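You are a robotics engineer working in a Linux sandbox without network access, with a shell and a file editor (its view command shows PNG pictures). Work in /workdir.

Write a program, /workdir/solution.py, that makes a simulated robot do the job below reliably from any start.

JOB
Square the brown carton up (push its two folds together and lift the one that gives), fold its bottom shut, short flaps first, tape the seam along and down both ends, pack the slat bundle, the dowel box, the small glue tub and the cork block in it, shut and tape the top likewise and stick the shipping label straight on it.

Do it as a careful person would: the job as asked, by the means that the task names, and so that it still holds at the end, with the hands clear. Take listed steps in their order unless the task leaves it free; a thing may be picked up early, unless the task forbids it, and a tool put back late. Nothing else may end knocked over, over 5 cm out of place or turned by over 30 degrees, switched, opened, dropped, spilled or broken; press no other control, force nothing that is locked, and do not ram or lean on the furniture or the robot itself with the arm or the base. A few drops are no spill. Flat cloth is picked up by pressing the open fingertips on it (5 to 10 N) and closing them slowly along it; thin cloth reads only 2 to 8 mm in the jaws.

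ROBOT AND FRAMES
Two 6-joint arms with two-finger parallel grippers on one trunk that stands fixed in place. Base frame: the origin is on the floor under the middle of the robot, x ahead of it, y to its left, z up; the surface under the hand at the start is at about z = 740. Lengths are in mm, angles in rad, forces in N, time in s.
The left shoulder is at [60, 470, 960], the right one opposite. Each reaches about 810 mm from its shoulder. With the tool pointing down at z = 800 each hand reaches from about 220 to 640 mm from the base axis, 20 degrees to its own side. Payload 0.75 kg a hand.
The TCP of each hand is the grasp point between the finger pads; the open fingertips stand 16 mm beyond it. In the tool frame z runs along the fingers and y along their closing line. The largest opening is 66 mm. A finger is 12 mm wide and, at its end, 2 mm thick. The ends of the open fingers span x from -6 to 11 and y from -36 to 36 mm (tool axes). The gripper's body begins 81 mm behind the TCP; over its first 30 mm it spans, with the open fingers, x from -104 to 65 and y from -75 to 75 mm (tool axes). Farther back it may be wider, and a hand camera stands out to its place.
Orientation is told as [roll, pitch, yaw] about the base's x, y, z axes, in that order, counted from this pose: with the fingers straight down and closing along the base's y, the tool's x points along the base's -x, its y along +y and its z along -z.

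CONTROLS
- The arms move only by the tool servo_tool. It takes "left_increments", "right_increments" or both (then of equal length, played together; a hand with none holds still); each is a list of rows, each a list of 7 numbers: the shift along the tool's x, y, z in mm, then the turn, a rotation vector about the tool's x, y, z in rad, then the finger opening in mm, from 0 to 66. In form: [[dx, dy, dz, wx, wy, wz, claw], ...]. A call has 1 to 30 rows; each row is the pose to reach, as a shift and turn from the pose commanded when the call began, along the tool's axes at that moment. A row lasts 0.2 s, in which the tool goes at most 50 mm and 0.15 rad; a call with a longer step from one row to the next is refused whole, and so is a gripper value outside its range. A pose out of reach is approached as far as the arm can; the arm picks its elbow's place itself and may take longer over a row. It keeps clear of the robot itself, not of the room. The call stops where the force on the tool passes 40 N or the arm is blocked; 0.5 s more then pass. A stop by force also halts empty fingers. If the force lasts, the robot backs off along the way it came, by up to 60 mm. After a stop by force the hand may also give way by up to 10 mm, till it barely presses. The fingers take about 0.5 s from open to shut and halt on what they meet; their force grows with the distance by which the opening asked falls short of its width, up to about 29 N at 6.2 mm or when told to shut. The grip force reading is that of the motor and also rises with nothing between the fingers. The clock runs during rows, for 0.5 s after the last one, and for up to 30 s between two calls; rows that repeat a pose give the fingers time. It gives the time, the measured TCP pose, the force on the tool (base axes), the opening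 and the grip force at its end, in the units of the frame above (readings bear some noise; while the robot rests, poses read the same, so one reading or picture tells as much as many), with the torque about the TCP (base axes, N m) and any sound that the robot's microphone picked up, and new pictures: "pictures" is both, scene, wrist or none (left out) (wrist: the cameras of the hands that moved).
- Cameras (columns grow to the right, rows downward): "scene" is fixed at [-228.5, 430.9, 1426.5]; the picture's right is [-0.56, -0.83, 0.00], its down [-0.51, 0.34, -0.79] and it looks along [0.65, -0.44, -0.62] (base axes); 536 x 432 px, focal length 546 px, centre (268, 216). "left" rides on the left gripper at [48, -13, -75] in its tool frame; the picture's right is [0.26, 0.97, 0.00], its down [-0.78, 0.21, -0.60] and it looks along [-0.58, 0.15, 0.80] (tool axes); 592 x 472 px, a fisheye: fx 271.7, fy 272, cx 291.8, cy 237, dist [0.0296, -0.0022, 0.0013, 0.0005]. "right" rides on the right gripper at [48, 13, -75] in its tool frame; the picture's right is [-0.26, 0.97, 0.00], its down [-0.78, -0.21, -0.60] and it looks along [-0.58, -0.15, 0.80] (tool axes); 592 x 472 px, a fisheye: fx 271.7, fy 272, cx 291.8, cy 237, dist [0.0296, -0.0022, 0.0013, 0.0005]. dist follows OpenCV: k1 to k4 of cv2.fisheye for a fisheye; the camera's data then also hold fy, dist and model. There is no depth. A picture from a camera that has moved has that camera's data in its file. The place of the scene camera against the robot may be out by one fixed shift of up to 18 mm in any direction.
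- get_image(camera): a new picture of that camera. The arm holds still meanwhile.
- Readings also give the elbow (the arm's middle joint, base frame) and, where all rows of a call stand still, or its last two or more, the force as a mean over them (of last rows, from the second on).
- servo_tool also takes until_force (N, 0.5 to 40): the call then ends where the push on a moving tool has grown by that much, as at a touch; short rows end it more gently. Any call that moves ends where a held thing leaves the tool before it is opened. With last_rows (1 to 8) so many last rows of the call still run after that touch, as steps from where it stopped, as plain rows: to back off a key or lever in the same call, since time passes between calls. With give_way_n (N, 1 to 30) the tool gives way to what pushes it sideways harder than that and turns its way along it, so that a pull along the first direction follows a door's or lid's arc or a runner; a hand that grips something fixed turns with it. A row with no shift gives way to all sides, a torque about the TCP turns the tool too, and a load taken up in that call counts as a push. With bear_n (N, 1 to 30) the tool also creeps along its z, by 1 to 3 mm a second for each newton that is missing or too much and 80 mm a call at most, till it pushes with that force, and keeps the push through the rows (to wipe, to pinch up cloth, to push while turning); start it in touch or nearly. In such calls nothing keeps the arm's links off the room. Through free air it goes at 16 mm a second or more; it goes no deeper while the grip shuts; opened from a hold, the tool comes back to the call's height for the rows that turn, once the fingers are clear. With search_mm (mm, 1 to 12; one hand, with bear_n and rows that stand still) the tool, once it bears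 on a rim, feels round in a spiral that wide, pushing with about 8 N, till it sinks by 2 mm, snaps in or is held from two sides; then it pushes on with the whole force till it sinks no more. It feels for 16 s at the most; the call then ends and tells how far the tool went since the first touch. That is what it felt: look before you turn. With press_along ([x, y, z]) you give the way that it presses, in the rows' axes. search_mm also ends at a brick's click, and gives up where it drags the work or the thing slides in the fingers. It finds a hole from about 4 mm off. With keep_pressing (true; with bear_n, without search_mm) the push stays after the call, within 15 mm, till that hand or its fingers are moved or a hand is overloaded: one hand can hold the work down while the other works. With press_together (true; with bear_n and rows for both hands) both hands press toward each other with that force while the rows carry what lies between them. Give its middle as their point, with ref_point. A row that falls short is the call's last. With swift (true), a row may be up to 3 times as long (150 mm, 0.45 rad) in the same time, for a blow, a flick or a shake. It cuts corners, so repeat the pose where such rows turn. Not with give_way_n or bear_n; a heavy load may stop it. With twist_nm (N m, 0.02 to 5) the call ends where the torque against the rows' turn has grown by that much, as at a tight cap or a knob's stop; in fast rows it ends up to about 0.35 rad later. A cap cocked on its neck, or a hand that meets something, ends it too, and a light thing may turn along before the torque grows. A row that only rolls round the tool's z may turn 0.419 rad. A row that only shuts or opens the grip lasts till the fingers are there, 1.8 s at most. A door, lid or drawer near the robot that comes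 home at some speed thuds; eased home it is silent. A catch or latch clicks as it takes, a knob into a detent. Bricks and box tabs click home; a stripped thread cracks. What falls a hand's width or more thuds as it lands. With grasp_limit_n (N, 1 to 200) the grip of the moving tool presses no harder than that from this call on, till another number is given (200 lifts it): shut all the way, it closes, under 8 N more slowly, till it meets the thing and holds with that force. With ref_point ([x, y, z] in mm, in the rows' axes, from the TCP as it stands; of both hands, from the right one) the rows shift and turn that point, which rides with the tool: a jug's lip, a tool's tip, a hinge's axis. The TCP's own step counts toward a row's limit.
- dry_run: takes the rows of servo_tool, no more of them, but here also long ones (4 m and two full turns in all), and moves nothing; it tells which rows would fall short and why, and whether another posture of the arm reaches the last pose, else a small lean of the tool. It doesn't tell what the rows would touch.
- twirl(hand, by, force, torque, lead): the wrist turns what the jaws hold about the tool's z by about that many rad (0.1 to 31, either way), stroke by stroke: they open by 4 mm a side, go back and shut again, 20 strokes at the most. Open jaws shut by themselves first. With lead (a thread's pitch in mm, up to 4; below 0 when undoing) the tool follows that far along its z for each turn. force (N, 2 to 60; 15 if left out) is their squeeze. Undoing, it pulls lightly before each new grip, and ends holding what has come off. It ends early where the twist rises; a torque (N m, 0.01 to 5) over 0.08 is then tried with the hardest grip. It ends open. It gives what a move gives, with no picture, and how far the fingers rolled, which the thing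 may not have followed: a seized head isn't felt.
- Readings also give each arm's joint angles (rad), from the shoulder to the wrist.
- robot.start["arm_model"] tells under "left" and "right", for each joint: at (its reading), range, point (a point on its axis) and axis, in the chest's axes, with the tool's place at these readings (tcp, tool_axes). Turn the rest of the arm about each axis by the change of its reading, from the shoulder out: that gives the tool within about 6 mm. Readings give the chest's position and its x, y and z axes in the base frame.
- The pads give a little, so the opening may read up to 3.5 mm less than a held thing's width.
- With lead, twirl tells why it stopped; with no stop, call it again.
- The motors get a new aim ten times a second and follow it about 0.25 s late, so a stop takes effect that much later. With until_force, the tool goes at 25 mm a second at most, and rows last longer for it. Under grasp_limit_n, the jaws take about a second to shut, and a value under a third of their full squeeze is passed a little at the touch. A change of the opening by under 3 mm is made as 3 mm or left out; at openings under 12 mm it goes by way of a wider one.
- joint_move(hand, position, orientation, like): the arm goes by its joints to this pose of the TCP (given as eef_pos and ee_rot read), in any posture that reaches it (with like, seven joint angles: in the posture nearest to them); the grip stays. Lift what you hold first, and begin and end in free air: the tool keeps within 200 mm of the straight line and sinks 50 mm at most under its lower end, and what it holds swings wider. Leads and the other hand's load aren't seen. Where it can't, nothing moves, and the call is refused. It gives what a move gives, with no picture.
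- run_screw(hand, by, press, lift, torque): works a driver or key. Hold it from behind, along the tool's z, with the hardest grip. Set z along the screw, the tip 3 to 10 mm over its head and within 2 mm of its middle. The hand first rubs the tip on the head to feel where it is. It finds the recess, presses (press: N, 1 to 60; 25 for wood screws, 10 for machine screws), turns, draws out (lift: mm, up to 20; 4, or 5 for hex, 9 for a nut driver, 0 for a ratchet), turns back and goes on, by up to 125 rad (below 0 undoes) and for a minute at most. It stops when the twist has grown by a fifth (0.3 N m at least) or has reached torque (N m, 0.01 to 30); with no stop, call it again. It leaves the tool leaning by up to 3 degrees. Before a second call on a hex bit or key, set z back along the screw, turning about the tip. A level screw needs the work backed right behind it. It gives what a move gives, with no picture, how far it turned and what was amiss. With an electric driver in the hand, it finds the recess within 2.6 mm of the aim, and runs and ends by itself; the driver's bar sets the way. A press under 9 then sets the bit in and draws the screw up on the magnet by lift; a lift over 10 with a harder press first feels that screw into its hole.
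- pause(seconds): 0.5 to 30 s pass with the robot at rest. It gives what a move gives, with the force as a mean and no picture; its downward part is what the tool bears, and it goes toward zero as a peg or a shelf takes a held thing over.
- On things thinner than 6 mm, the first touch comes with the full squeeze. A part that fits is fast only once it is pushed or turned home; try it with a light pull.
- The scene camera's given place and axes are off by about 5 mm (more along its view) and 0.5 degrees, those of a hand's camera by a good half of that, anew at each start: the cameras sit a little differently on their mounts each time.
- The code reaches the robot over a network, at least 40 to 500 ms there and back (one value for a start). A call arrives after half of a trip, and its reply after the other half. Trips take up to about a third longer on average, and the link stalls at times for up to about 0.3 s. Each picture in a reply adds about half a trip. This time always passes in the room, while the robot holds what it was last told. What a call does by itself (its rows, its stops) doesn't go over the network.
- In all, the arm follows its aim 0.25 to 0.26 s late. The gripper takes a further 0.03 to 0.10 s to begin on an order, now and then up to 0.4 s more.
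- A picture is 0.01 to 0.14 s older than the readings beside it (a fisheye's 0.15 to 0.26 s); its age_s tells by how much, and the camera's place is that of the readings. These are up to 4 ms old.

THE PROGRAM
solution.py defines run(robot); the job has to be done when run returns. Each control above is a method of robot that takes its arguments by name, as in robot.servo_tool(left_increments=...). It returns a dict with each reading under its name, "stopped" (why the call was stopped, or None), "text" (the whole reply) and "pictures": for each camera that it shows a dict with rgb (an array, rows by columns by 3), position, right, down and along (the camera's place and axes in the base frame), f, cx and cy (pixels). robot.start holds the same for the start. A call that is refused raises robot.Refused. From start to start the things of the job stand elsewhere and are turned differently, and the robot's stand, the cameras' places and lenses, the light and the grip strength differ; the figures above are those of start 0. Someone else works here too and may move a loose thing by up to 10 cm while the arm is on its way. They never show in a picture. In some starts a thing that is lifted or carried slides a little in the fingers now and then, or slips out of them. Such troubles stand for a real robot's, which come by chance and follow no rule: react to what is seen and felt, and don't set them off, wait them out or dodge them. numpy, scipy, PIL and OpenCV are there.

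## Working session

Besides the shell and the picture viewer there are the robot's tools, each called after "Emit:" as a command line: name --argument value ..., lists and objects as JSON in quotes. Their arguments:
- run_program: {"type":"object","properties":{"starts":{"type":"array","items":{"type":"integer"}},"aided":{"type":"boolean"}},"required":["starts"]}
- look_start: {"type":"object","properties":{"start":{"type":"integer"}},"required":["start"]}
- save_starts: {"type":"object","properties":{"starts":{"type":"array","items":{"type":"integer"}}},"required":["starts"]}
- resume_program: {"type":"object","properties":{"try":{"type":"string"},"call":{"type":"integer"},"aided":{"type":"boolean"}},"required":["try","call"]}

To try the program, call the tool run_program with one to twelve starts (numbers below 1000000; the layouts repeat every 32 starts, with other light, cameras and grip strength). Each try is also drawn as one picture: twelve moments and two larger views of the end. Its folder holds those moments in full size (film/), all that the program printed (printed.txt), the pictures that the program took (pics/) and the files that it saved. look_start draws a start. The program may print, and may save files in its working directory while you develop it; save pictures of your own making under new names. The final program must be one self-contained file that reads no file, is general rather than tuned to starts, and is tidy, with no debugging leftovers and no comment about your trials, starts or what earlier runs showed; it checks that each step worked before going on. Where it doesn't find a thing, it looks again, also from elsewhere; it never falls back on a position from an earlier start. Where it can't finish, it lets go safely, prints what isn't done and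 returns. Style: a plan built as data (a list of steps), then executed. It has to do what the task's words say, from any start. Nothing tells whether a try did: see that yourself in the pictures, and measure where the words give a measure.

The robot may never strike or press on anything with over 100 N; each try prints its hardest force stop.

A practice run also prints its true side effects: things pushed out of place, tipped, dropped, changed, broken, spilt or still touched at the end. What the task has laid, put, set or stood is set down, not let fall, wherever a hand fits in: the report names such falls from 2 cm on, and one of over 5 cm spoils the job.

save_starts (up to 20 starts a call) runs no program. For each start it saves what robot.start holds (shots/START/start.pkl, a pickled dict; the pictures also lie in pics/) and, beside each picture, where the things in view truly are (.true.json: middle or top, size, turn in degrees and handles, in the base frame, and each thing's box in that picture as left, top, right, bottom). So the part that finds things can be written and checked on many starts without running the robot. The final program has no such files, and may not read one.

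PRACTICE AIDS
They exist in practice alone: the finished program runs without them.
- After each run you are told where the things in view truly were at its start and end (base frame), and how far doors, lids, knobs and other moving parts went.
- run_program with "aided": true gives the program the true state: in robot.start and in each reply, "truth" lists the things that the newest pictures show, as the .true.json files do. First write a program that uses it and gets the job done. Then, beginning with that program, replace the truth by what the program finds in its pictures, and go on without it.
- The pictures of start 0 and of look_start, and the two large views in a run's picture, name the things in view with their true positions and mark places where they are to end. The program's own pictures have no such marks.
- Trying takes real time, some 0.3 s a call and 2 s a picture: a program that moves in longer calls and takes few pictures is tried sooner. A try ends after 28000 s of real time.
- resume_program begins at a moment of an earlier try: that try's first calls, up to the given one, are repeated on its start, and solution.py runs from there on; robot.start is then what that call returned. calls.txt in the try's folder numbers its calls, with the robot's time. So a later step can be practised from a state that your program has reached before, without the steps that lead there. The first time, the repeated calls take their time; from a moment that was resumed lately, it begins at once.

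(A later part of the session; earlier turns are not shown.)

```bash
cd /workdir && cat src/f_moves.py src/j_main.py
```

```text
# ---------------------------------------------------------------- hand poses

PACK_LEAN, LEANS = 25, (35, 43, 50, 24, 12)
FOLD_STYLES = list(itertools.product((0, 12, -12, 24, -24), (0, 180)))


def attitude(tilt=0.0, lean=0.0, roll=0.0):
    """A hand from above, tilted toward +y, and leaning toward its camera so that the pads' edges lead."""
    return rot(X, -tilt) @ rot(Z, roll) @ DOWN @ rot(Y, -lean)


def finger_at(p, R, side, opening, edge=0.0):
    """The tool pose that puts the tip of the finger on that side at p."""
    return pose(p, R) @ shift(-edge, -np.sign(R[:, 1] @ side) * opening / 2, -TIP)


def on_flap(carton, i, angle, radius, along, R, opening, off=0.0):
    """The waypoint at which the outer fingertip holds a flap at this angle against its crease."""
    hinge, face = carton.hinge(i), rot(X, angle)
    edge = np.interp(face[:, 1] @ R[:, 0], (-0.1, 0.1), (9, -6))
    T = hinge @ finger_at(face @ (along, BOARD / 2 + off, radius), R, Y, opening, edge)
    force = 0.0 if off else (450, 300)[i % 2] / radius * np.clip((angle - carton.flaps[i]) / 25, 0, 1)
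    return T, opening, -force * hinge[:3, :3] @ face[:, 1]


def raised(waypoint, height):
    return (shift(0, 0, height) @ waypoint[0], *waypoint[1:])


def backed(waypoint, distance):
    return waypoint[0] @ shift(0, 0, -distance), waypoint[1], 0 * Z


def watch_paths(arm, target, distance, side):
    """Tool poses from which the hand's camera sees the target from about this side, clear of the fingers."""
    paths = []
    for aside, slope, roll in itertools.product((0, 30, -30, 60, -60), (55, 42, 70), (0, 180, 90, -90)):
        out = rot(Z, heading(side) + aside) @ rot(Y, -slope) @ X
        R = axes(-out, x=-Z) @ rot(Z, roll) @ rot(Y, 12)
        paths.append([(pose(target + distance * out, R) @ shift(-arm.mount[:3, 3]), 66.0)])
    return paths


def lying(ground, corner):
    """The carton on its front wall, whose middle is at the ground pose, with its bottom toward the robot."""
    middle = (0, -WIDTH / 2 * cosd(corner), BOARD + WIDTH / 2 * sind(corner))
    return Carton(ground @ pose(middle, axes(-X, y=Z)), corner)


def ground_of(carton):
    return planar(*carton.walls()[2][0][:2, 3], heading(carton.T[:3, 0]) + 90, TABLE)


def swivelled(ground, share=1.0):
    """The ground pose, turned about the left fold this share of the way to where the carton can be pushed open.

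    The right arm is too soft to push on a fold that lies far ahead, and the flaps have to rise clear of the platform.
    """
    askew, corner = heading(ground[:, 0]), apply(ground, (-HEIGHT / 2 - FLAP, -LENGTH / 2 - WIDTH, 0))
    angle = -askew if askew > 10 else min(6 - askew, 13) * (corner[0] < 195)
    return ground @ turn(Z, share * angle, LENGTH / 2 * Y)


def arc_force(angle):
    """The forces inward and downward that raise the right fold and keep the fingertip in its groove."""
    down, moment = np.interp(angle, (12, 32, 58, 95), (2, 6, 9, 10)), np.interp(angle, (12, 32, 95), (200, 400, 550))
    return ((down * cosd(angle) + moment / WIDTH) / sind(angle), down) if angle < 100 else (0, 5)


def on_low_fold(ground, angle, style, off=0.0, up=0.0):
    """The waypoint at which closed fingers bar the way of the left fold: on the table until the wall is steep."""
    inward, down = arc_force(angle)
    height, weight = (1, 6) if angle < 50 else (8, 0)
    tip = (0, LENGTH / 2 + 2 + height / 4 + off, height + up)
    T = ground @ tip_at(tip, attitude(np.interp(angle, (55, 88), (32, 45)), *style))
    return T, 0.0, (off == 0) * (-(inward + 0.3 * down) * ground[:3, 1] - weight * Z)


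def on_high_fold(ground, angle, style, off=0.0, up=0.0):
    """The waypoint at which the pad of the outer finger bears on the lying carton's right fold."""
    inward, down = arc_force(angle)
    fold = (0, -LENGTH / 2 - 2 - WIDTH * cosd(angle) - off, 4 + WIDTH * sind(angle) + up)
    T = ground @ finger_at(fold, attitude(-np.interp(angle, (0, 100), (15, 40)), *style), -Y, 66)
    return T, 66.0, (off == 0) * (inward * ground[:3, 1] - down * Z)


def swivel_paths(grounds):
    """For the left and the right hand, ways to take the flat carton through these ground poses."""
    stops = [(grounds[0], 45), *((ground, 0) for ground in grounds), (grounds[-1], 45)]
    return [[[on_fold(ground, 2, style, 8, up) for ground, up in stops] for style in FOLD_STYLES]
            for on_fold in (on_low_fold, on_high_fold)]


def squaring_paths(stages):
    """For the left and the right hand, ways to take the lying carton through these ground poses and corner angles."""
    lows, highs = [], []
    barred, end = [stage for stage in stages[1:] if stage[1] < 100], stages[-1][0]
    for style in FOLD_STYLES:
        lows.append([on_low_fold(*stages[0], style, 8, up) for up in (45, 0)]
                    + [on_low_fold(*stage, style) for stage in barred]
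                    + [on_low_fold(*barred[-1], style, *away) for away in ((45, 18), (100, 55), (170, 90))])
        highs.append([on_high_fold(*stages[0], style, 8, up) for up in (45, 0)]
                     + [on_high_fold(*stage, style) for stage in (*stages[1:], (end, 120), (end, 104))]
                     + [on_high_fold(end, angle, style, 0.1, up)
                        for angle, up in ((104, 0), (95, 2), (88, 20), (84, 70))])
    return lows, highs


def spread_paths(carton, i, angles):
    """Ways for the inner finger of a hand that comes astride a long flap to bend it outward and to ease it back."""
    paths = []
    for spin, roll in itertools.product((0, 25, -25, 40, -40), (0, 180)):
        def at(angle, off=0.0):
            face = carton.hinge(i) @ turn(X, angle)
            force = 0.0 if off else 6 * np.clip((angles[0] - angle) / 25, 0, 1)
            tip = (0, -BOARD / 2 - 3 - off, FLAP - 20)
            return face @ finger_at(tip, rot(Y, spin) @ attitude(8, 0, roll), -Y, 40), 40.0, force * face[:3, 1]

        way_in = [raised(at(angles[0], 16), 55), at(angles[0], 16), *map(at, angles)]
        paths.append(way_in + way_in[::-1])
    return paths


def short_flap_paths(carton, i, angles):
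    paths = []
    for spin, roll in itertools.product((0, 20, -20), (0, 180)):
        def at(angle, off=0.0):
            tilt, normal = np.interp(angle, (0, 45), (22, 28)), rot(X, angle)[:, 1]
            R = rot(normal, np.interp(angle, (0, 60), (spin, 0))) @ attitude(tilt, 7, roll)
            return on_flap(carton, i, angle, 58, 0, R, 28.0, off)

        paths.append([raised(at(angles[0], 9), 25), at(angles[0], 8), *map(at, angles)])
    return paths


def lever_paths(carton, i):
    """Astride a long flap, one fingertip folds the near short flap down; then the hand tips the long flap over it.

    The last six waypoints lead away again. Where the short flap follows the fingertip up, the hand stays tilted
    meanwhile, since an upright finger would jam between the two flaps.
    """
    paths, side, rest, overhang = [], 1 - i, carton.flaps[3], FLAP * sind(np.clip(carton.flaps[i] - 3, 0, 15))
    tilts = (42, 32, 15, 0, 0, 0) if i == 0 else (46, 46, 46, 46, 30, 0)
    for leans in ((30, 44), (38, 44)) if i == 0 else ((30, 30), (22, 22), (36, 38)):
        def at(angle, inward, tilt, opening, off=0.0):
            radial, normal = vec(sind(angle), 0, cosd(angle)), vec(-cosd(angle), 0, sind(angle))
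            tip = vec(-LENGTH / 2 - 2, -inward, -BOARD) + 36 * radial + (2 + off) * normal
            force = 0.0 if off else 8 * np.clip((angle - rest) / 25, 0, 1)
            R = attitude(-tilt, np.interp(tilt, (0, 44), leans), 90 * i)
            return carton.hinge(i) @ finger_at(tip * (side, 1, 1), R, -Y, opening, 9), opening, -force * Z

        paths.append([raised(at(rest, 22 + overhang, 0, 44.0, 6), height) for height in (80, 40)]
                     + [at(rest, 12, 0, 26.0, 8), *(at(angle, 12, 0, 26.0) for angle in np.linspace(rest, 94, 4)),
                        at(94, 11, 10, 16.0), at(94, 9, 25, 12.0), at(94, 8, 44 + i, 12.0)]
                     + [at(*stage, 1) for stage in zip((92, 84, 72), (8, 11, 18), tilts, (26.0, 40.0, 50.0))]
                     + [raised(at(rest, 30, tilt, 50.0, 8), height) for tilt, height in zip(tilts[3:], (0, 30, 80))])
    return paths


def front_flap_paths(carton, angles):
    """Ways to fold the front flap right opposite the other hand, so that the carton does not turn."""
    return [[raised(on_flap(carton, 2, angles[0], 54, 66, R, 0.0, 14), height) for height in (20, 0)]
            + [on_flap(carton, 2, angle, 54 - aside, 66 - aside, R, 0.0)
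               for angle, aside in zip(angles, np.interp(angles, (50, 90), (0, 18)))]
            for R in (attitude(10, 48, -60), attitude(25, 45, -60), attitude(10, 55, -80), attitude(10, 42, -45))]


def back_flap_paths(carton, angles):
    """Ways to fold the back flap that end with a fingertip on either side of the seam."""
    paths = []
    for first, last in itertools.product((0, 20, -20, 35, -35), (0, -20)):
        def at(angle, off=0.0):
            spin, tilt = np.interp(angle, (20, 80), (first, last)), np.interp(angle, (0, 45, 90), (22, 30, 22))
            return on_flap(carton, 0, angle, 60, -70, rot(rot(X, angle)[:, 1], spin) @ attitude(tilt), 30.0, off=off)

        hold = carton.T @ tip_at((-74, 0, HEIGHT / 2 + 5), attitude(0, 30))
        paths.append([raised(at(angles[0], 12), 30), at(angles[0], 10), *map(at, angles),
                      (hold, 32.0, -9 * Z), (hold, 32.0, -18 * Z)])
    return paths


def pin_paths(carton):
    """Ways for closed fingers to pin the shut carton to the table, beside the tape's track."""
    return [[(carton.T @ finger_at((-15, 60, HEIGHT / 2 + height), rot(Z, side) @ attitude(0, 44), Y, 0, 9),
              0.0, -force * Z) for height, force in ((30, 0), (2, 0), (2, 16))] for side in (-90, -70, -110, -50)]


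def gun_paths(T):
    holds = [T @ turn(Z, yaw, GUN_HOLD[:3, 3]) @ GUN_HOLD for yaw in (0, 4, -4, 8, -8, 12, -12)]
    return [[(shift(0, 0, height) @ hold, 44.0) for height in (110, 30, 0)] for hold in holds]


def roller_at(carton, grip, undone, x, z, tilt, push_x=0.0, push_z=0.0):
    """The waypoint that puts the roller at this place in the seam's plane, with a share of the gun's droop undone."""
    R = axes(-Y, x=vec(sind(tilt), 0, -cosd(tilt))) @ blend(GUN_HOLD, inv(grip), undone)[:3, :3]
    return carton.T @ pose((x, 0, z), R) @ shift(-apply(grip, ROLLER)), 0.0, carton.T[:3, :3] @ (push_x, 0, push_z)


def pinch_paths(cartons, bend):
    """Ways to carry the carton through these poses by one of its long flaps, which at first is bent outward."""
    paths = []
    for spin, i, side in itertools.product((0, 20, -20, 35, -35, 45, -45), (0, 2), (1, -1)):
        hold = pose((0.6 * spin, 0, FLAP - 20), rot(Y, spin) @ axes(-Z, y=side * Y))
        flaps = [carton.hinge(i) @ turn(X, carton.flaps[i]) for carton in cartons]
        poses = [T @ hold for T in (flaps[0] @ turn(X, -bend, hold[:3, 3]), *flaps[1:])]
        paths.append([(poses[0] @ shift(0, 0, -58), 32.0), *((T, 0.0) for T in poses),
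                      (poses[-1] @ shift(0, 0, -70), 32.0)])
    return paths


def squeeze_path(cartons, side, opening, slant, roll=None):
    """Fingertips on a long wall while the carton turns over. They grip only when square to it: then they roll along."""
    path = []
    for n, carton in enumerate(cartons):
        stage, out = min(n, len(cartons) - 1 - n), side * carton.T[:3, 1]
        way = slant[0] * Z + slant[1] * np.cross(out, Z)
        if roll is None:
            R = axes(-out - way, x=Z)
        else:
            R = axes(-out - way * (stage < 2), x=carton.T[:3, 2]) @ rot(Z, roll)
        tip = apply(carton.T, -30 * Z) + out * (WIDTH / 2 + BOARD + 1) + (16 * out + 25 * Z) * (stage == 0)
        path.append((tip_at(tip - R[:, 0] * 9 * (roll is None), R), opening, -13.0 * (stage > 0) * out))
    return path


def shove_paths(cartons):
    """Ways for both fingertips to push the shut carton through these poses by its front wall."""
    return [[(carton.T @ tip_at((0, -WIDTH / 2 - off, up), rot(Y, spin) @ attitude(-tilt, 0, roll)), 66.0)
             for carton, off, up in zip(cartons, (30, 30, 11, 11), (80, 0, 0, 0))]
            for spin, tilt, roll in itertools.product((0, 25, -25), (20, 32), (90, -90))]


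def top_hold(name, lean, offset=0.0):
    """The tool pose, in an item's axes, that holds it by its sides."""
    return tip_at((offset, 0, SIZES[name][2] / 2 - 15), attitude(0, lean))


def grasp_paths(name, T, lean, askew, offset=0.0):
    """Ways down to an item; the hand may come so many degrees askew, since the item then turns into the grip."""
    paths = []
    skews = itertools.product((0, 8, -8, 16, -16, 23, -23), (0, 10, -10))
    skews = sorted((skew for skew in skews if norm(skew) <= askew), key=norm)
    for (tilt, yaw), side in itertools.product(skews, range(0, 360, 30 if name == "tub" else 180)):
        hold = T @ turn(Z, side) @ pose((offset, 0, 0), rot(Z, yaw) @ rot(X, tilt)) @ top_hold(name, lean)
        paths.append([(shift(0, 0, height) @ hold, 66.0) for height in (75, 28, 0)])
    return paths


def poke_paths(T, stops):
    """Ways for closed fingertips to pass through these stops: y and z in the pose's axes, and a force downward."""
    return [[(T @ finger_at((0, y, z), R, Y, 0, 9), 0.0, -force * Z) for y, z, force in stops]
            for R in (rot(Z, side) @ attitude(0, lean) for lean in (10, 30, 45) for side in range(0, 360, 30))]


def stow_path(carton, name, column, row, below, offset):
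    """The way into the carton: a long item enters end first, and the hand's rail tilts clear of the short flap."""
    path = []
    for height in (175 - below, 130, 100, 80, 55, 25, 0):
        pitch = np.interp(height, (50, 100), (0, 30)) * (name == "slat")
        inward = 0.25 * pitch or np.interp(height + below, (70, 150), (0, row))
        rest = BOARD * 1.5 - HEIGHT / 2 + below + SIZES[name][2] / 2
        spot = carton.T @ shift(column, inward - row, rest + 5 + height) @ turn(Y, -column / 5.5) @ turn(Z, -90)
        path.append((spot @ top_hold(name, PACK_LEAN - pitch, offset), 0.0))
    return path


def label_holds():
    """Tool poses, in the label's axes, that pinch the end that overhangs the feeder's bar."""
    return [tip_at((-26 * sind(side), -42 - 11.5 * sind(side) ** 2, 0),
                   rot(Z, -side) @ rot(X, -slope) @ axes(Y, y=up * Z)) @ shift(-2.5, 0, 0)
            for slope in (15, 25, 33) for side in (0, 30, -30, 55, -55, 80, -80, -95) for up in (1, -1)]


def label_paths(T, holds):
    """Ways in to the label's end from the side and then straight up with it."""
    return [[(shift(-40 * unit((T @ hold)[:3, 2] * (1, 1, 0))) @ T @ hold, 26.0), (T @ hold, 26.0),
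             (shift(0, 0, 90) @ T @ hold, 0.0)] for hold in holds]


def press_paths(T, spots):
    """Ways to press both fingertips on each of these spots of the label."""
    attitudes = [attitude(0, lean, roll) for lean in (8, 30, 45) for roll in (0, 180, -45, 135, -90, 90, 45, -135)]
    return [[(T @ tip_at((x, y, height), R) @ shift(-6, 0, 0), 22.0, -force * Z)
             for x, y in spots for height, force in ((14, 0), (1, 0), (1, 14), (1, 14), (1, 0), (14, 0))]
            for R in attitudes]


# ---------------------------------------------------------------- plan

SHUTTING = [put_back, slide_to_work, spread_long_flaps, fold_short_flaps, tuck_front_flap, fold_front_flap,
            fold_back_flap, tape_seam, put_back, check_tape]
PLAN = [
    ("find the things", [survey]),
    ("square the carton up", [put_back, make_room, swivel, square_up, keep_room, stand_up]),
    ("shut and tape the bottom", SHUTTING),
    ("turn the carton over", [keep_room, park, turn_over, park]),
    ("pack the slat bundle", [partial(pack, name="slat")]),
    ("pack the dowel box", [partial(pack, name="dowel")]),
    ("pack the glue tub", [partial(pack, name="tub")]),
    ("pack the cork block", [partial(pack, name="cork")]),
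    ("shut and tape the top", SHUTTING),
    ("stick the label on", [park, take_label, tack_label]),
    ("press the label on", [press_label]),
    ("tidy up", [park, return_gun, park]),
]
TRIES = 4


def let_go_of_all(job):
    """Takes the hands off the work; what they still hold stays in them."""
    robot = job.robot
    for arm in robot.arms:
        if arm in job.held and arm.width < GRIP_WIDTHS.get(job.held[arm][0], 0) - 10:
            name = job.let_go(arm, 66.0)
            job.things[name] = upright(job.things[name], TABLE + LOOKS[name][0])
    robot.move({arm: [0 * Z] for arm in robot.arms})
    for arm in robot.arms:
        if arm not in job.held:
            if arm.load[0] or arm.opening:
                arm.load = (0.0, 0 * Z)
                robot.go(arm, max(arm.opening, 32.0), hold=2)
            withdraw(robot, arm, 50)
        withdraw(robot, arm, 80, Z)


def start_afresh(job):
    """After a mishap, takes the hands away and finds out how the carton and the other things are now."""
    let_go_of_all(job)
    if job.carton:
        park(job)
        for arm in job.robot.arms:
            watch(job, arm, job.carton.T[:3, 3], 380)
        sprung = [job.carton.folded(*angles) for angles in ((0,), (60,), (87, 14, 16), (85, 12, 52), (88, 52, 52))]
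        job.observe(*job.mishaps or [job.carton, *sprung], corner=8, outline=0.5)
        views = job.glance(*job.robot.arms)
        for name in set(job.things) - {"leaflet"}:
            job.spot(name, views)


def succeeds(job, title, steps):
    try:
        for step in steps:
            step(job)
    except (Failure, ValueError, cv2.error) as failure:
        print(f"Trying to {title}: {failure}.")
        return False
    return True


def run(robot):
    job = Job(robot)
    for n, (title, steps) in enumerate(PLAN):
        if not any(succeeds(job, title, [start_afresh] * (attempt > 0) + steps) for attempt in range(TRIES)):
            succeeds(job, "let go", [let_go_of_all, put_back])
            print("Not done:", "; ".join(title for title, _ in PLAN[n:]))
            return
```

```bash
cd /workdir && cat src/h_state.py src/e_things.py; ls runs | tail -5; ls runs/*101* | head -30
```

```text
# ---------------------------------------------------------------- what is known

RESTING = vec(12, 12, 2, 0.2, 0.2, 7)
ALOFT = vec(10, 10, 10, 4, 4, 6)
STOWED = vec(8, 8, 4, 3, 3, 6)
IN_HAND = vec(6, 1.5, 6, 2, 6, 2)
SEEN, SURE = 0.28, 0.36


def upright(T, height):
    return planar(*T[:2, 3], heading(T[:, 0]), height)


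class Job:
    """The robot, and where the carton and the other things were last seen."""

    def __init__(self, link):
        self.robot = Robot(link)
        self.carton, self.mishaps, self.views = None, [], []
        self.things, self.homes = {}, {}
        self.held, self.first_grips, self.ways_back = {}, {}, {}
        self.tints, self.ground, self.edge = {}, None, None
        self.bare = np.ones(len(TAPE_TRACK), bool)

    def find_all(self, views):
        """Finds the table's colour, height and extent, and the things on it; tells whether all were seen."""
        grid = ground_grid(*TABLE_AREA, 10).reshape(-1, 3)
        bare = (abs(grid - (480, 0, TABLE)) < (170, 600, 1)).all(1)
        for arm in (*self.robot.arms, None):
            own = [view for view in views if view.arm is arm]
            if arm is None:
                bare &= colour_map([view for view in views if view.arm], grid, "table") > 0.8
            self.tints[arm] = table_tint(own, grid[bare])
            for view in own:
                classify(view, self.tints[view.arm])
        found = {}
        for name in ("leaflet", "carton", "gun", "feeder", *SIZES):
            screens = [box for other in list(found)[2:] for box in boxes_of(other, found[other])]
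            _, share, found[name] = best(fit_thing(views, name, T, RESTING + 6 * np.eye(6)[2], screens)
                                         for T in search(views, LOOKS[name], screens=screens))
            print('  F', name, round(share, 2), end='')  #dev
            if share < SEEN:
                return False
        self.robot.level(np.median([TABLE + LOOKS[name][0] - T[2, 3] for name, T in found.items()]) * Z)
        found = {name: upright(T, TABLE + LOOKS[name][0]) for name, T in found.items()}
        for name in ("carton", "leaflet"):
            found[name] = found[name] @ turn(Z, 180 * (found[name][0, 0] < 0), LOOKS[name][1][0][1])
        self.carton, self.things = lying(found.pop("carton"), 2), found
        corners = np.concatenate([apply(T, CORNERS * size) for T, size in self.boxes()])
        self.ground, self.edge = cv2.convexHull(np.float32(corners[:, :2])), near_edge(views)
        print(' edge', self.edge, end='')  #dev
        report_all(self, views)  #dev
        return True

    def boxes(self, without=None):
        return [box for name, T in self.things.items() if name != without for box in boxes_of(name, T)]

    def scene(self, carton=None, without=None):
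        work = boxes_of(without, self.things[without]) if without in self.things else []
        return Scene((carton or self.carton).boxes() + work, self.boxes(without))

    def look(self, arm=None, balls=loaded_balls):
        view = self.robot.look(arm)
        view.robot_balls = np.concatenate([balls(one, one.joints + one.offset, one.width) for one in self.robot.arms])
        return view

    def glance(self, *arms, balls=loaded_balls):
        """Pictures from these hands and from the scene camera; balls tells what may be in their way."""
        return [classify(self.look(arm, balls), self.tints[arm]) for arm in (None, *arms)]

    def observe(self, *expected, spread=RESTING, corner=4, flaps=0, outline=0.0):
        """Finds the carton near one of these states, of which the first is the likeliest.

        Corner and flaps tell by how many degrees these angles are in doubt, and outline how much the silhouette counts.
        """
        views = self.views = self.glance(*self.robot.arms)
        screens = self.boxes()
        spread, expected = np.r_[spread, corner, np.ones(4) + flaps], expected or [self.carton]

        def match(carton, T):
            score, share, found = fit_carton(views, carton.changed(T=T), spread, screens)
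            bonus = 15 * (carton is expected[0]) + (outline and outline * card_covered(views, found))
            return score + bonus, share, found

        fits = [match(carton, carton.T) for carton in expected]
        for carton in expected if best(fits)[1] < 0.5 else ():
            T, size = carton.hull()
            looks = T[2, 3] - TABLE, [(CARD, (0, 0, level * size[2]), size * (1, 1, 0)) for level in (-0.4, 0, 0.4)]
            fits += [match(carton, moved @ inv(T) @ carton.T)
                     for moved in search(views, looks, T, np.arange(-35, 36, 7), screens)]
        _, share, carton = best(fits)
        report_carton(self, views, expected, best(fits))  #dev
        require(share > SURE, "the carton is not where it should be")
        self.carton = carton.folded(90, 90, 90) if carton.shut else carton
        return self.carton

    def spot(self, name, views, anywhere=False):
        """Looks for a thing near its last place, lying flat or on its side; tells whether the views show it."""
        last, screens, fits = self.things[name], [self.carton.hull(), *self.boxes(name)], []
        turns = np.zeros(1) if name == "tub" else np.arange(-82.5, 91, 7.5)
        for looks, roll in ((name, 0), (f"fallen {name}", 90)):
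            if looks in LOOKS and best(fits)[1] < 0.5:
                guesses = search(views, LOOKS[looks], None if anywhere else last, turns, screens)
                for guess in (upright(last, TABLE + LOOKS[looks][0]), *guesses):
                    score, share, T = fit_thing(views, looks, guess, RESTING, screens)
                    fits.append((score - roll / 18, share, T @ turn(X, roll)))
        _, share, T = best(fits)
        report_thing(self, name, _, share, T)  #dev
        found = share > (SEEN if norm((T - last)[:2, 3]) < 8 and T[:3, 2] @ last[:3, 2] > 0.5 else SURE)
        if found:
            self.things[name] = T
        return found

    def hold(self, arm, name, grip):
        """Notes that the hand holds a thing at this pose in the tool's axes."""
        balls = box_balls(SIZES[name]) if name in SIZES else dict(gun=GUN_BALLS, label=LABEL_BALLS)[name]
        self.things.pop(name, None)
        self.held[arm], arm.load, arm.cargo = (name, grip), (WEIGHTS[name], grip[:3, 3]), placed(grip, balls)

    def take(self, arm, name, grip, way_back):
        """Notes that the hand has gripped a thing, and by which path it would put it back."""
        self.hold(arm, name, grip)
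        self.first_grips[arm], self.ways_back[arm] = grip, way_back

    def see_grip(self, arm):
        """Sees how the held thing has slid and turned between the pads, and gives its pose in the tool's axes."""
        (name, grip), views = self.held[arm], self.glance(arm, balls=arm_balls)
        if name == "gun":
            _, share, T = fit_held_gun(views[1], arm.now, self.first_grips[arm])
        else:
            _, share, T = fit_thing(views, name, arm.now @ grip, IN_HAND, self.carton.boxes())
        report_grip(self, arm, _, share, T)  #dev
        if share > SURE:
            slid = inv(arm.now @ grip) @ T
            self.hold(arm, name, grip @ pose(slid[:3, 3] * (X + Z), from_rotvec(rotvec(slid) * Y)))
        return self.held[arm][1]

    def let_go(self, arm, waypoint):
        name, grip = self.held.pop(arm)
        arm.load, arm.cargo = (0.0, 0 * Z), arm.cargo[:0]
        if name != "label":
            self.things[name] = arm.aim @ grip
        self.robot.go(arm, waypoint, hold=3)
        return name


# ---------------------------------------------------------------- things

LENGTH, WIDTH, HEIGHT, FLAP, BOARD = 220.0, 150.0, 91.0, 75.0, 3.5
CORNERS = np.array(list(itertools.product((-0.5, 0.5), repeat=3)))
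ROLLER = vec(141.5, -51, 0)
GUN_HOLD = pose((-44, -17, 3), axes(vec(1, 0, -1), y=-Y))
GUN_BALLS = np.array([(35 + 32 * cosd(a), 8 + 32 * sind(a), 0, 32) for a in range(0, 360, 60)]
                     + [(138, -48, 0, 26), (120, -25, 0, 28), (85, -25, 0, 36)])
LABEL_BALLS = np.array([(0, 20, -20, 50.0)])
SIZES = dict(slat=vec(140, 46, 30), dowel=vec(85, 52, 34), tub=vec(55, 55, 34), cork=vec(90, 50, 28))
SHAPES = dict(gun=[((35, 8, 0), (112, 76, 58)), ((35, 8, 0), (76, 112, 58)), ((112, -34, 0), (88, 62, 58)),
                   ((-86, -17, -7), (135, 22, 42)), ((-20, -9, -25), (36, 62, 8))],
              feeder=[((0, 14, -37), (120, 146, 76))], label=[((0, 0, 0), (76, 114, 0))],
              leaflet=[((97 + 19 * i, 0, 29 + 67 * i), (194 - 38 * i, 420, 67)) for i in range(4)])
WEIGHTS = dict(slat=0.1, dowel=0.08, tub=0.08, cork=0.04, gun=0.42, label=0.002)
GRIP_WIDTHS = dict(slat=45, dowel=51, tub=54, cork=49, gun=21)
SQUEEZES = dict(slat=25, dowel=10, tub=10, cork=10, gun=200)


def boxes_of(name, T):
    """The boxes that a thing at this pose fills."""
    return [(T @ shift(*middle), vec(*size)) for middle, size in SHAPES.get(name) or [((0, 0, 0), SIZES[name])]]


def box_balls(size):
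    """Balls that roughly fill a box."""
    radius = size.min() / 2
    rows = [np.linspace(radius - side / 2, side / 2 - radius, int(side / radius)) for side in size]
    return np.array([(*p, radius + 2) for p in itertools.product(*rows)])


def balls_of(name, T):
    return np.concatenate([placed(middle, box_balls(np.maximum(size, 30))) for middle, size in boxes_of(name, T)])


class Carton:
    """The carton's middle (x along its length, z toward the end being worked on) and the angles of its creases."""

    def __init__(self, T, corner=2.0, flaps=np.zeros(8)):
        self.T, self.corner, self.flaps = T, corner, np.array(flaps, float)

    def changed(self, **state):
        return Carton(**{**vars(self), **state})

    def folded(self, far, back=0, front=0, nearer=None):
        """The same carton with its upper flaps at these angles; the short ones are the far and the nearer one."""
        return self.changed(flaps=np.r_[back, far, front, nearer or far, self.flaps[4:]])

    @property
    def shut(self):
        return self.flaps[[0, 2]].min() > 75

    @property
    def trapped(self):
        """Whether a long flap leans over the short ones far enough to keep them down."""
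        return self.flaps[[0, 2]].max() > 26

    def holds(self, T, height):
        """Whether a pose is between the walls and at most this high above their middle."""
        return (abs(apply(inv(self.T), T[:3, 3])) < (LENGTH / 2, WIDTH / 2, height)).all()

    def turned_over(self):
        """The same carton, told from its other end."""
        return Carton(self.T @ turn(X, 180), 180 - self.corner, self.flaps[[6, 5, 4, 7, 2, 1, 0, 3]])

    def turned_round(self):
        """The same carton, told with its x axis the other way."""
        return Carton(self.T @ turn(Z, 180), self.corner, self.flaps[[2, 3, 0, 1, 6, 7, 4, 5]])

    def walls(self):
        """For each wall the middle of its inner face, with y pointing outward, and its length."""
        along, across = LENGTH / 2 * X, WIDTH / 2 * vec(cosd(self.corner), sind(self.corner), 0)
        corners = [along + across, along - across, -along - across, -along + across]
        return [(self.T @ pose((a + b) / 2, axes(Z, x=b - a)), norm(b - a))
                for a, b in zip(np.roll(corners, 1, 0), corners)]

    def hinge(self, i):
        """The middle of an upper flap's crease, with the axes of its wall."""
        return self.walls()[i][0] @ shift(0, BOARD / 2, HEIGHT / 2 - BOARD * (i % 2))

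    def hull(self):
        """The upright box around the carton."""
        frame = planar(0, 0, heading(self.T[:3, 0]))
        corners = np.concatenate([apply(inv(frame) @ T, CORNERS * size) for T, size in self.boxes()])
        return frame @ shift((corners.min(0) + corners.max(0)) / 2), np.ptp(corners, axis=0)

    def boxes(self):
        """The four walls, the four upper flaps and the four lower flaps."""
        walls, flaps = [], ([], [])
        for i, (T, length) in enumerate(self.walls()):
            middle, height = T @ shift(0, BOARD / 2, 0), HEIGHT - 2 * BOARD * (i % 2)
            walls.append((middle, vec(length, BOARD, height)))
            for end, up in enumerate((1, -1)):
                hinge = middle @ pose(Z * up * height / 2, rot(X, up * self.flaps[4 * end + i]))
                flaps[end].append((hinge @ shift(0, 0, up * FLAP / 2), vec(length - 6, BOARD, FLAP)))
        return walls + flaps[0] + flaps[1]
101_start1032
101_start1033
101_start1034
101_start1043
101_start1049
runs/101_start1020:
calls.txt
film
film.png
pics
printed.txt
solution.py

runs/101_start1021:
calls.txt
film
film.png
pics
printed.txt
solution.py

runs/101_start1023:
calls.txt
film
film.png
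pics
printed.txt
solution.py

runs/101_start1024:
calls.txt
film
film.png
pics
printed.txt
```

```bash
cd /workdir && cat src/b_robot.py src/d_plan.py
```

```text
# ---------------------------------------------------------------- robot

TIP = 16.0
LONGEST_ROW = vec(47, 8.2)


def tip_at(p, R):
    """The tool pose that puts the fingertips' midpoint at p."""
    return pose(p, R) @ shift(0, 0, -TIP)


class Arm:
    """Kinematics, calibration and the commanded and measured state of one arm."""

    JOINTS = [0, 1, 3, 4, 5, 6]
    SAG = vec(0.7, 0.15, 0.165, 0.7, 0.45, 3.0)  # degrees per N m
    FRICTION = vec(0.29, 0.15, 0.34, 0.11, 0.03, 0.22)  # degrees
    LOAD_FRICTION = vec(0, 0.075, 0.035, 0, 0.15, 0)  # degrees per N m

    def __init__(self, name, start):
        self.name, self.side = name, 1 if name == "left" else -1
        model = start["arm_model"][name]
        at, points, dirs, self.limits = (np.array(model[k], float)[self.JOINTS]
                                         for k in ("at", "point", "axis", "range"))
        self.shoulder = points[1] + np.round(start["chest position"])
        upper = points[2] - points[1]
        self.upper, self.fore = norm(upper), norm(points[4] - points[2])
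        self.hand = norm(model["tcp"] - points[4])
        self.crank = np.arctan2(upper @ np.cross(dirs[1], Z), upper[2]) - at[1]
        s = np.sign(dirs[0, 2])
        self.signs = vec(s, 1, 1, s, 1, s)
        self.offset, self.rise = np.zeros(6), 0 * Z
        self.read(start)
        self.mount = inv(self.reading) @ camera_pose(start["pictures"][name])
        self.mount_error = np.eye(4)
        self.load, self.cargo = (0.0, vec(0, 0, 0)), np.zeros((0, 4))
        self.opening = float(np.clip(self.width, 0, 66))
        self.resync()

    def read(self, reply):
        get = lambda key: np.array(reply[f"{self.name}_{key}"], float)
        roll, pitch, yaw = np.degrees(get("ee_rot"))
        self.reading = pose(get("eef_pos") + self.rise, rot(Z, yaw) @ rot(Y, pitch) @ rot(X, roll) @ DOWN)
        self.joints = get("joint angles")[self.JOINTS]
        self.force, self.torque = get("contact_force"), get("ft_torque")
        self.width, self.squeeze = float(get("width")), float(get("gripper_force"))

    def resync(self):
        """Takes the place where the arm is as the place where it is meant to be."""
        self.q, self.aim = self.limited(self.joints, 0.02) + self.offset, self.now
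        self.trim, self.drag, self.sent = np.zeros(6), np.zeros(6), self.q
        self.command, self.synced = self.reading, False
        self.push = np.zeros(3)

    def motor_pose(self, q):
        """The pose to ask for so that, sagging and dragging, the joints come to q."""
        T, points, dirs = self.chain(q)
        masses = ((1, 0.8, 0.3 * points[1] + 0.7 * points[2]), (2, 0.73, 0.37 * points[2] + 0.63 * points[4]),
                  (5, 0.7, apply(T, (-10, 0, -110))), (5, self.load[0], apply(T, self.load[1])))
        weight = np.zeros(6)
        for last, kg, centre in masses:
            lever = (centre - points)[:last + 1]
            weight[:last + 1] += 0.00981 * kg * (lever[:, 0] * dirs[:last + 1, 1] - lever[:, 1] * dirs[:last + 1, 0])
        weight -= 0.001 * (np.cross(apply(T, Z * TIP) - points, self.push) * dirs).sum(1)
        q = q + self.trim
        self.drag, self.sent = np.clip(self.drag + (q - self.sent) / 0.001, -1, 1), q
        friction = (self.FRICTION + self.LOAD_FRICTION * abs(weight)) * self.drag
        return self.fk(q - self.offset + np.radians(friction - self.SAG * weight))

    def corrected(self, reading, joints, offset):
        return self.fk(joints + offset) @ inv(self.fk(joints)) @ reading

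    @property
    def now(self):
        return self.corrected(self.reading, self.joints, self.offset)

    def chain(self, q):
        """The tool pose, a point on each joint's axis and these axes."""
        R, p, points, dirs = np.eye(3), self.shoulder, [], []
        links = (0 * Z, self.upper * vec(np.sin(self.crank), 0, np.cos(self.crank)),
                 0 * Z, self.fore * Z, 0 * Z, self.hand * Z)
        for angle, sign, about_z, link in zip(q * self.signs, self.signs, (1, 0, 0, 1, 0, 1), links):
            c, s = np.cos(angle), np.sin(angle)
            points.append(p)
            dirs.append(R[:, 1 + about_z] * sign)
            R = R @ (((c, -s, 0), (s, c, 0), (0, 0, 1)) if about_z else ((c, 0, s), (0, 1, 0), (-s, 0, c)))
            p = p + R @ link
        return pose(p, R), np.array(points), np.array(dirs)

    def fk(self, q):
        return self.chain(q)[0]

    def jacobian(self, q):
        T, points, dirs = self.chain(q)
        return T, np.r_[np.cross(dirs, T[:3, 3] - points).T, dirs.T]

    def slack(self, q):
        """How far (rad) the nearest joint is from its limit."""
        return min((q - self.offset - self.limits[:, 0]).min(), (self.limits[:, 1] - q + self.offset).min())

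    def limited(self, q, slack):
        return np.clip(q, self.limits[:, 0] + slack, self.limits[:, 1] - slack)

    def postures(self, T):
        """All joint angles within the limits that reach this pose."""
        w = T[:3, 3] - T[:3, 2] * self.hand - self.shoulder
        c = (w @ w - self.upper ** 2 - self.fore ** 2) / (2 * self.upper * self.fore)
        if abs(c) > 1:
            return []
        bend, waist = np.arccos(c), np.arctan2(w[1], w[0])
        lean = np.arctan2(np.hypot(w[0], w[1]), w[2]) - np.arctan2(self.fore * np.sin(bend), self.upper + self.fore * c)
        M = (from_rotvec(Z * waist) @ from_rotvec(Y * (lean + bend))).T @ T[:3, :3]
        a, b, d = np.arctan2(M[1, 2], M[0, 2]), np.arccos(np.clip(M[2, 2], -1, 1)), np.arctan2(M[2, 1], -M[2, 0])
        found = [vec(waist, lean - self.crank, bend + self.crank, *wrist) * self.signs
                 for wrist in ((a, b, d), (wrap(a + np.pi), -b, wrap(d + np.pi)))]
        return [q for q in found if self.slack(q) > 0]

    def follow(self, T, q):
        """The joint angles for a pose close to that of q."""
        weights = vec(1, 1, 1, 200, 200, 200)
        for _ in range(30):
            at, J = self.jacobian(q)
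            miss = np.r_[T[:3, 3] - at[:3, 3], rotvec(T[:3, :3] @ at[:3, :3].T)] * weights
            if norm(miss) < 0.2:
                break
            J = J * weights[:, None]
            q = q + np.linalg.solve(J.T @ J + 30 * np.eye(6), J.T @ miss)
        if norm(miss) > 3 or self.slack(q) < 0:
            raise Failure(f"the {self.name} hand cannot reach {T[:3, 3].round()}")
        return q

    def line(self, q, T, steps):
        qs, start = [q], self.fk(q)
        for t in steps:
            qs.append(self.follow(blend(start, T, t), qs[-1]))
        return qs


class Robot:
    """Moves both arms to true poses and takes pictures whose cameras are placed truly."""

    def __init__(self, link):
        self.link, self.heard = link, ""
        self.left, self.right = Arm("left", link.start), Arm("right", link.start)
        self.arms = (self.left, self.right)
        self.scene_pose = camera_pose(link.start["pictures"]["scene"])

    def other(self, arm):
        return self.right if arm is self.left else self.left

    def call(self, control, **arguments):
        try:
            reply = getattr(self.link, control)(**arguments)
        except self.link.Refused as refusal:
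            raise Refusal(str(refusal)) from refusal
        self.heard += "".join(line for line in reply["text"].splitlines() if line.startswith("heard"))
        if "left_eef_pos" in reply:
            for arm in self.arms:
                arm.read(reply)
        return reply

    def look(self, arm=None):
        name = arm.name if arm else "scene"
        picture = self.call("get_image", camera=name)["pictures"][name]
        if arm is None:
            return View(picture, self.scene_pose)
        reading = shift(arm.rise) @ camera_pose(picture)
        return View(picture, arm.corrected(reading, arm.joints, arm.offset) @ arm.mount_error, arm, reading)

    def level(self, rise):
        """From now on adds this shift to all places of the arms and the cameras."""
        self.scene_pose = shift(rise) @ self.scene_pose
        for arm in self.arms:
            arm.rise, arm.shoulder = arm.rise + rise, arm.shoulder + rise
            arm.reading, arm.command, arm.aim = shift(rise) @ (arm.reading, arm.command, arm.aim)

    def stop_of(self, reply, *moved):
        """Raises if a call was stopped, unless only a flap left the gap between the fingers of an empty hand.

        A hand that stood still goes on pressing.
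        """
        stopped = reply["stopped"] or ("out of reach" if "out of reach" in reply["text"] else "")
        if stopped and not any(f"({arm.name} hand): the held thing" in stopped for arm in self.arms if not arm.load[0]):
            for arm in self.arms:
                if arm in moved or not arm.push.any():
                    arm.resync()
            self.sync(*(arm for arm in self.arms if arm.push.any()))
            raise (Slip if "the held thing" in stopped else Failure if reply["stopped"] else Refusal)(stopped)
        return stopped

    def jump(self, arm, q):
        """Moves by an absolute order, after which the commanded pose is known exactly."""
        arm.trim = np.zeros(6)
        T = arm.motor_pose(q)
        R = T[:3, :3] @ DOWN
        angles = vec(np.arctan2(R[2, 1], R[2, 2]), -np.arcsin(R[2, 0]), np.arctan2(R[1, 0], R[0, 0]))
        reply = self.call("joint_move", hand=arm.name, position=(T[:3, 3] - arm.rise).tolist(),
                          orientation=angles.tolist(), like=np.insert(q, 2, 0).tolist())
        arm.command, arm.q, arm.aim, arm.synced = T, q, arm.fk(q), True
        if self.stop_of(reply, arm):
            self.sync(self.other(arm), arm)

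    def sync(self, *arms):
        """Restores the commanded poses, which a stop has changed."""
        for arm in arms:
            try:
                self.jump(arm, arm.q)
            except Refusal:
                arm.command, arm.synced = arm.reading, True

    def play(self, tracks, **options):
        """Runs rows of (joint angles, opening, push) for one or both arms."""
        tracks = dict(zip(tracks, padded(tracks.values())))
        self.sync(*(arm for arm in tracks if not arm.synced))
        while any(tracks.values()):
            arguments, ends, done = dict(options), {}, 30
            for arm, rows in tracks.items():
                increments = arguments[arm.name + "_increments"] = []
                for arm.q, arm.opening, arm.push in rows[:done]:
                    last, wanted = ends.get(arm, arm.command), arm.motor_pose(arm.q)
                    ends[arm] = blend(last, wanted, 1 / max(1, *(gap(last, wanted) / LONGEST_ROW)))
                    step = inv(arm.command) @ ends[arm]
                    increments.append([*step[:3, 3].tolist(), *rotvec(step).tolist(), float(arm.opening)])
            try:
                reply = self.call("servo_tool", **arguments)
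            except Refusal:
                for arm in tracks:
                    arm.resync()
                raise
            for arm in tracks:
                arm.command, arm.aim = ends[arm], arm.fk(arm.q)
            if self.stop_of(reply, *tracks):
                row = re.search(r"row (\d+)", reply["stopped"])
                done = max(min(int(row[1]) if row else done, len(increments)) - 1, 0)
                for arm, rows in tracks.items():
                    arm.q, arm.opening, arm.push = rows[done]
                self.sync(*self.arms)
            tracks = {arm: rows[done:] for arm, rows in tracks.items()}

    def move(self, paths, step=30.0, hold=0, **options):
        """Moves along straight lines through waypoints: a pose, an opening, a push (N) or a tuple of these."""
        tracks = {arm: [(arm.q, arm.opening, arm.push)] for arm in paths}
        for waypoints in zip(*padded(paths.values())):
            legs, n = {}, 1
            for arm, waypoint in zip(paths, waypoints):
                q, opening, push = tracks[arm][-1]
                goal = [opening, push, arm.fk(q)]
                for part in waypoint if isinstance(waypoint, tuple) else (waypoint,):
                    goal[np.ndim(part)] = part
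                lengths = vec(*gap(arm.fk(q), goal[2]), norm(goal[1] - push)) / (step, min(5.0, step / 2), 3)
                legs[arm], n = goal, max(n, int(np.ceil(lengths.max() - 0.05)))
            while True:
                steps = np.arange(1, n + 1) / n
                qs = {arm: arm.line(tracks[arm][-1][0], goal[2], steps) for arm, goal in legs.items()}
                if n > 100 or max(abs(np.diff(q, axis=0)).max() for q in qs.values()) < 0.2:
                    break
                n *= 2
            for arm, (opening, push, _) in legs.items():
                before = tracks[arm][-1][2]
                tracks[arm] += [(q, opening, before + t * (push - before)) for q, t in zip(qs[arm][1:], steps)]
        return self.play({arm: rows[1:] + rows[-1:] * hold for arm, rows in tracks.items()}, **options)

    def go(self, arm, *waypoints, **options):
        return self.move({arm: waypoints}, **options)

    def swing(self, routes, hold=0):
        """Moves by the joints through lists of joint angles."""
        tracks = {}
        for arm, route in routes.items():
            rows, q = [], arm.q
            for goal in route:
                samples = [arm.fk(q + (goal - q) * t) for t in np.linspace(0, 1, 11)]
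                worst = np.max([gap(a, b) for a, b in zip(samples, samples[1:])], axis=0) * 10
                n = int(max(worst[0] / 30, worst[1] / 5, abs(goal - q).max() / 0.14)) + 1
                rows += [(q + (goal - q) * i / n, arm.opening, arm.push) for i in range(1, n + 1)]
                q = goal
            tracks[arm] = rows + rows[-1:] * hold
        return self.play(tracks)

    def flip(self, arm, q):
        """Bends the wrist through its straight posture to the other side."""
        try:
            self.jump(arm, q)
        except Refusal:
            self.swing({arm: [q]}, hold=2)
        if arm.joints[4] * q[4] < 0:
            arm.resync()
            raise Failure(f"the {arm.name} wrist has not flipped")

    def settle(self, *arms, within=1.5):
        """Trims the commands until the soft joints hold the tools where they are meant to be, or these are blocked."""
        for _ in range(4):
            off = {arm: arm.now for arm in arms if max(gap(arm.now, arm.aim) / vec(1, 0.7)) > within}
            if not off:
                break
            for arm in off:
                miss = arm.q - arm.follow(arm.now, arm.q)
                arm.trim = np.clip(arm.trim + np.clip(miss, -0.025, 0.025), -0.06, 0.06)
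            self.play({arm: [(arm.q, arm.opening, arm.push)] * 2 for arm in off})
            arms = [arm for arm in off if gap(arm.now, off[arm])[0] > 1.2 or gap(arm.now, arm.aim)[0] < 5]



# ---------------------------------------------------------------- planning

HOME = vec(0.15, -0.26, 2.0, 0, 1.2, 0.14)
TABLE = 740.0
PLATFORM = (shift(0, 0, 735), vec(370, 1400, 200))
TABLE_TOP = (shift(700, 0, TABLE - 50), vec(1050, 2400, 100))


class Solids:
    """A set of boxes, each given as the pose of its middle and its size."""

    def __init__(self, boxes):
        self.T = np.reshape([inv(T) for T, _ in boxes], (-1, 4, 4))
        self.half = np.reshape([size for _, size in boxes], (-1, 1, 3)) / 2

    def local(self, points):
        return points @ self.T[:, :3, :3].transpose(0, 2, 1) + self.T[:, None, :3, 3]

    def distances(self, points):
        out = abs(self.local(points)) - self.half
        return (norm(np.maximum(out, 0)) + np.minimum(out.max(2), 0)).min(0, initial=np.inf)

    def distance(self, balls):
        """The least distance from the balls to the boxes."""
        return (self.distances(balls[:, :3]) - balls[:, 3]).min(initial=np.inf)

    def hide(self, points, eye):
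        """Which points lie behind a box, as seen from the eye."""
        start = self.local(points)
        way = self.local(eye[None]) - start + 1e-9
        enter, leave = ((side * np.sign(way) * (self.half - 0.1) - start) / way for side in (-1, 1))
        return (np.maximum(enter.max(2), 0) < np.minimum(leave.min(2), 1)).any(0)


class Scene(Solids):
    """All that an arm keeps clear of. At work its fingers may touch the table and the carton, but no other thing."""

    def __init__(self, work, others):
        super().__init__([PLATFORM, TABLE_TOP, *work, *others])
        self.others = Solids(others)

    def clearance(self, balls):
        return min(self.others.distance(balls[:len(FINGER_BALLS)]), self.distance(balls[len(FINGER_BALLS):]))


def placed(T, balls):
    return np.c_[apply(T, balls[:, :3]), balls[:, 3]]


def ball_distance(a, b):
    return (norm(a[:, None, :3] - b[:, :3]) - a[:, None, 3] - b[:, 3]).min()


HAND_BALLS = np.array([(x, y, z, 12) for x, z in ((-15, -93), (15, -93), (-20, -112), (20, -112))
                       for y in (-64, -42, -20, 0, 20, 42, 64)]
                      + [(x, y, z, 21) for x, z in ((-77, -112), (-92, -117)) for y in (-7, 7)]
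                      + [(-48, 0, -126, 20), (52, 9, -78, 15), (52, -9, -78, 15), (40, 0, -96, 18)]
                      + [(0, 0, z, 34) for z in (-125, -160, -200)], float)
FINGER = [*((5 + 0.13 * d, 1 + 0.185 * d, TIP - d, 1 + 0.185 * min(d, 70)) for d in (3, 9, 17, 27, 40, 56, 78)),
          (14, 31, -79, 12)]
FINGER_BALLS = np.concatenate([vec(*FINGER) * (x, y, 1, 1) for x in (-1, 1) for y in (-1, 1)])


def hand_balls(T, opening):
    """Balls that fill the hand, those of the fingers first."""
    return placed(T, np.r_[FINGER_BALLS + np.outer(np.sign(FINGER_BALLS[:, 1]), (0, opening / 2, 0, 0)), HAND_BALLS])


def arm_balls(arm, q, opening):
    T, points, _ = arm.chain(q)
    links = np.r_[np.linspace(points[4], points[2], 8)[1:], np.linspace(points[2], points[1], 6)[1:4]]
    return np.r_[hand_balls(T, opening), np.c_[links, [34] * 5 + [42] * 5]]


def loaded_balls(arm, q, opening):
    return np.r_[arm_balls(arm, q, opening), placed(arm.fk(q), arm.cargo)]


def ease(arm, q):
    """How far a posture is from joint limits and singularities, on the scale of a clearance in mm."""
    return min(120 * arm.slack(q) - 4, 60 * abs(q[4]) - 8, 50 * q[2] - 8)


def continued(arm, q, T, depth=3):
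    """The posture that a straight move from q to the pose ends in, if there is one."""
    ends = [end for end in arm.postures(T) if end[4] * q[4] > 0 and ease(arm, end) > 0]
    if not ends or abs(ends[0] - q).max() < 0.7:
        return ends[0] if ends else None
    halfway = continued(arm, q, blend(arm.fk(q), T, 0.5), depth - 1) if depth else None
    return None if halfway is None else continued(arm, halfway, T, depth - 1)


def rate(arm, path, scenes):
    """The best margin with which the arm can follow these waypoints, and its postures on the way."""
    best = (-np.inf, None)
    for q in arm.postures(path[0][0]):
        qs = [q]
        while len(qs) < len(path) and qs[-1] is not None:
            qs.append(continued(arm, qs[-1], path[len(qs)][0]))
        if qs[-1] is not None:
            margins = [(ease(arm, q), scene.clearance(arm_balls(arm, q, waypoint[1])))
                       for q, waypoint, scene in zip(qs, path, itertools.cycle(scenes))]
            best = max(best, (np.min(margins) + 0.02 * np.min(margins, 0).sum(), qs), key=lambda b: b[0])
    return best


def choose(options, scenes, beside=None, enough=20.0):
    """Picks one of its paths for each arm; earlier paths win if their margin is enough.

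    Gives the margin and {arm: (number of the path, postures)}. An arm that stays where it is may be named as beside.
    """
    ranked = []
    for arm, paths in options.items():
        rated = [rate(arm, path, scenes) for path in paths]
        rated = [(min(m, enough) - 2 * i / len(paths), i, qs) for i, (m, qs) in enumerate(rated) if qs]
        ranked.append([(m, i, qs, [loaded_balls(arm, q, w[1]) for q, w in zip(qs, paths[i])])
                       for m, i, qs in sorted(rated, key=lambda r: -r[0])[:12]])
    best = (-np.inf, None)
    for combination in sorted(itertools.product(*ranked), key=lambda c: sorted(-r[0] for r in c)[::-1]):
        margin, tracks = min(r[0] for r in combination), [r[3] for r in combination]
        if margin <= best[0]:
            break
        if beside:
            tracks.append([loaded_balls(beside, beside.q, beside.width)])
        if len(tracks) > 1:
            margin = min(margin, min(map(ball_distance, *padded(tracks))) - 8)
        if margin > best[0]:
            best = (margin, {arm: r[1:3] for arm, r in zip(options, combination)})
    return best


def legs(a, b):
    """The postures from a to b; where the wrist flips over, its middle joint moves alone."""
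    if a[4] * b[4] > 0:
        return [a, b]
    straight = a + (b - a) * a[4] / (a[4] - b[4])
    return [a, *(straight + np.copysign(0.3, end[4]) * np.eye(6)[4] for end in (a, b)), b]


def route(robot, arm, goal, scene, attempt):
    """Postures by way of which the arm and its cargo get to the goal without touching anything."""
    other = robot.other(arm)
    others = loaded_balls(other, other.q, other.width)

    def clearance(q):
        balls = loaded_balls(arm, q, arm.width)
        return min(scene.distance(balls), ball_distance(balls, others) - 8)

    ends = [(q, clearance(q) - 1) for q in (arm.q, goal)]

    def free(a, b):
        stops = legs(a, b)
        steps = np.concatenate([np.linspace(p, q, int(abs(q - p).max() / 0.04) + 2) for p, q in zip(stops, stops[1:])])
        return all(clearance(q) > min(20, *(c + 15 * abs(q - end).max() for end, c in ends))
                   for q in (*steps[3::6], *steps))

    def length(via):
        return abs(np.diff([arm.q, *via, goal], axis=0) * (2, 2, 2, 1, 1, 0.5)).max(1).sum()

    def stopover(t, size):
        q = arm.q + (goal - arm.q) * t + size * dice.normal((0, -0.3, -0.1, 0, 0, 0), 0.3)
        q[4] = np.copysign(max(abs(q[4]), 0.35), goal[4] if goal[4] * arm.q[4] > 0 else q[4])
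        return arm.limited(q, 0.2)

    if attempt == 0 and free(arm.q, goal):
        return [goal]
    dice = np.random.default_rng(attempt)
    detours = [[stopover(t, size) for t in ts]
               for size in dice.uniform(0.2, 1.8, 250) + 0.2 * attempt for ts in ([dice.uniform(size=6)], [0, 1])]
    for via in sorted(detours, key=length):
        if all(map(free, [arm.q, *via], [*via, goal])):
            return [*via, goal]
    return None


def travel(robot, arm, goal, scene):
    """Takes the arm through free air to a posture."""
    if arm.push.any():
        robot.go(arm, 0 * Z)
    postures = next(filter(None, (route(robot, arm, goal, scene, attempt) for attempt in range(4))), None)
    require(postures, f"the {arm.name} arm finds no free way")
    for posture in postures:
        for q in legs(arm.q, posture)[1:]:
            if q[4] * arm.q[4] < 0:
                robot.flip(arm, q)
            else:
                robot.swing({arm: [q]})
```

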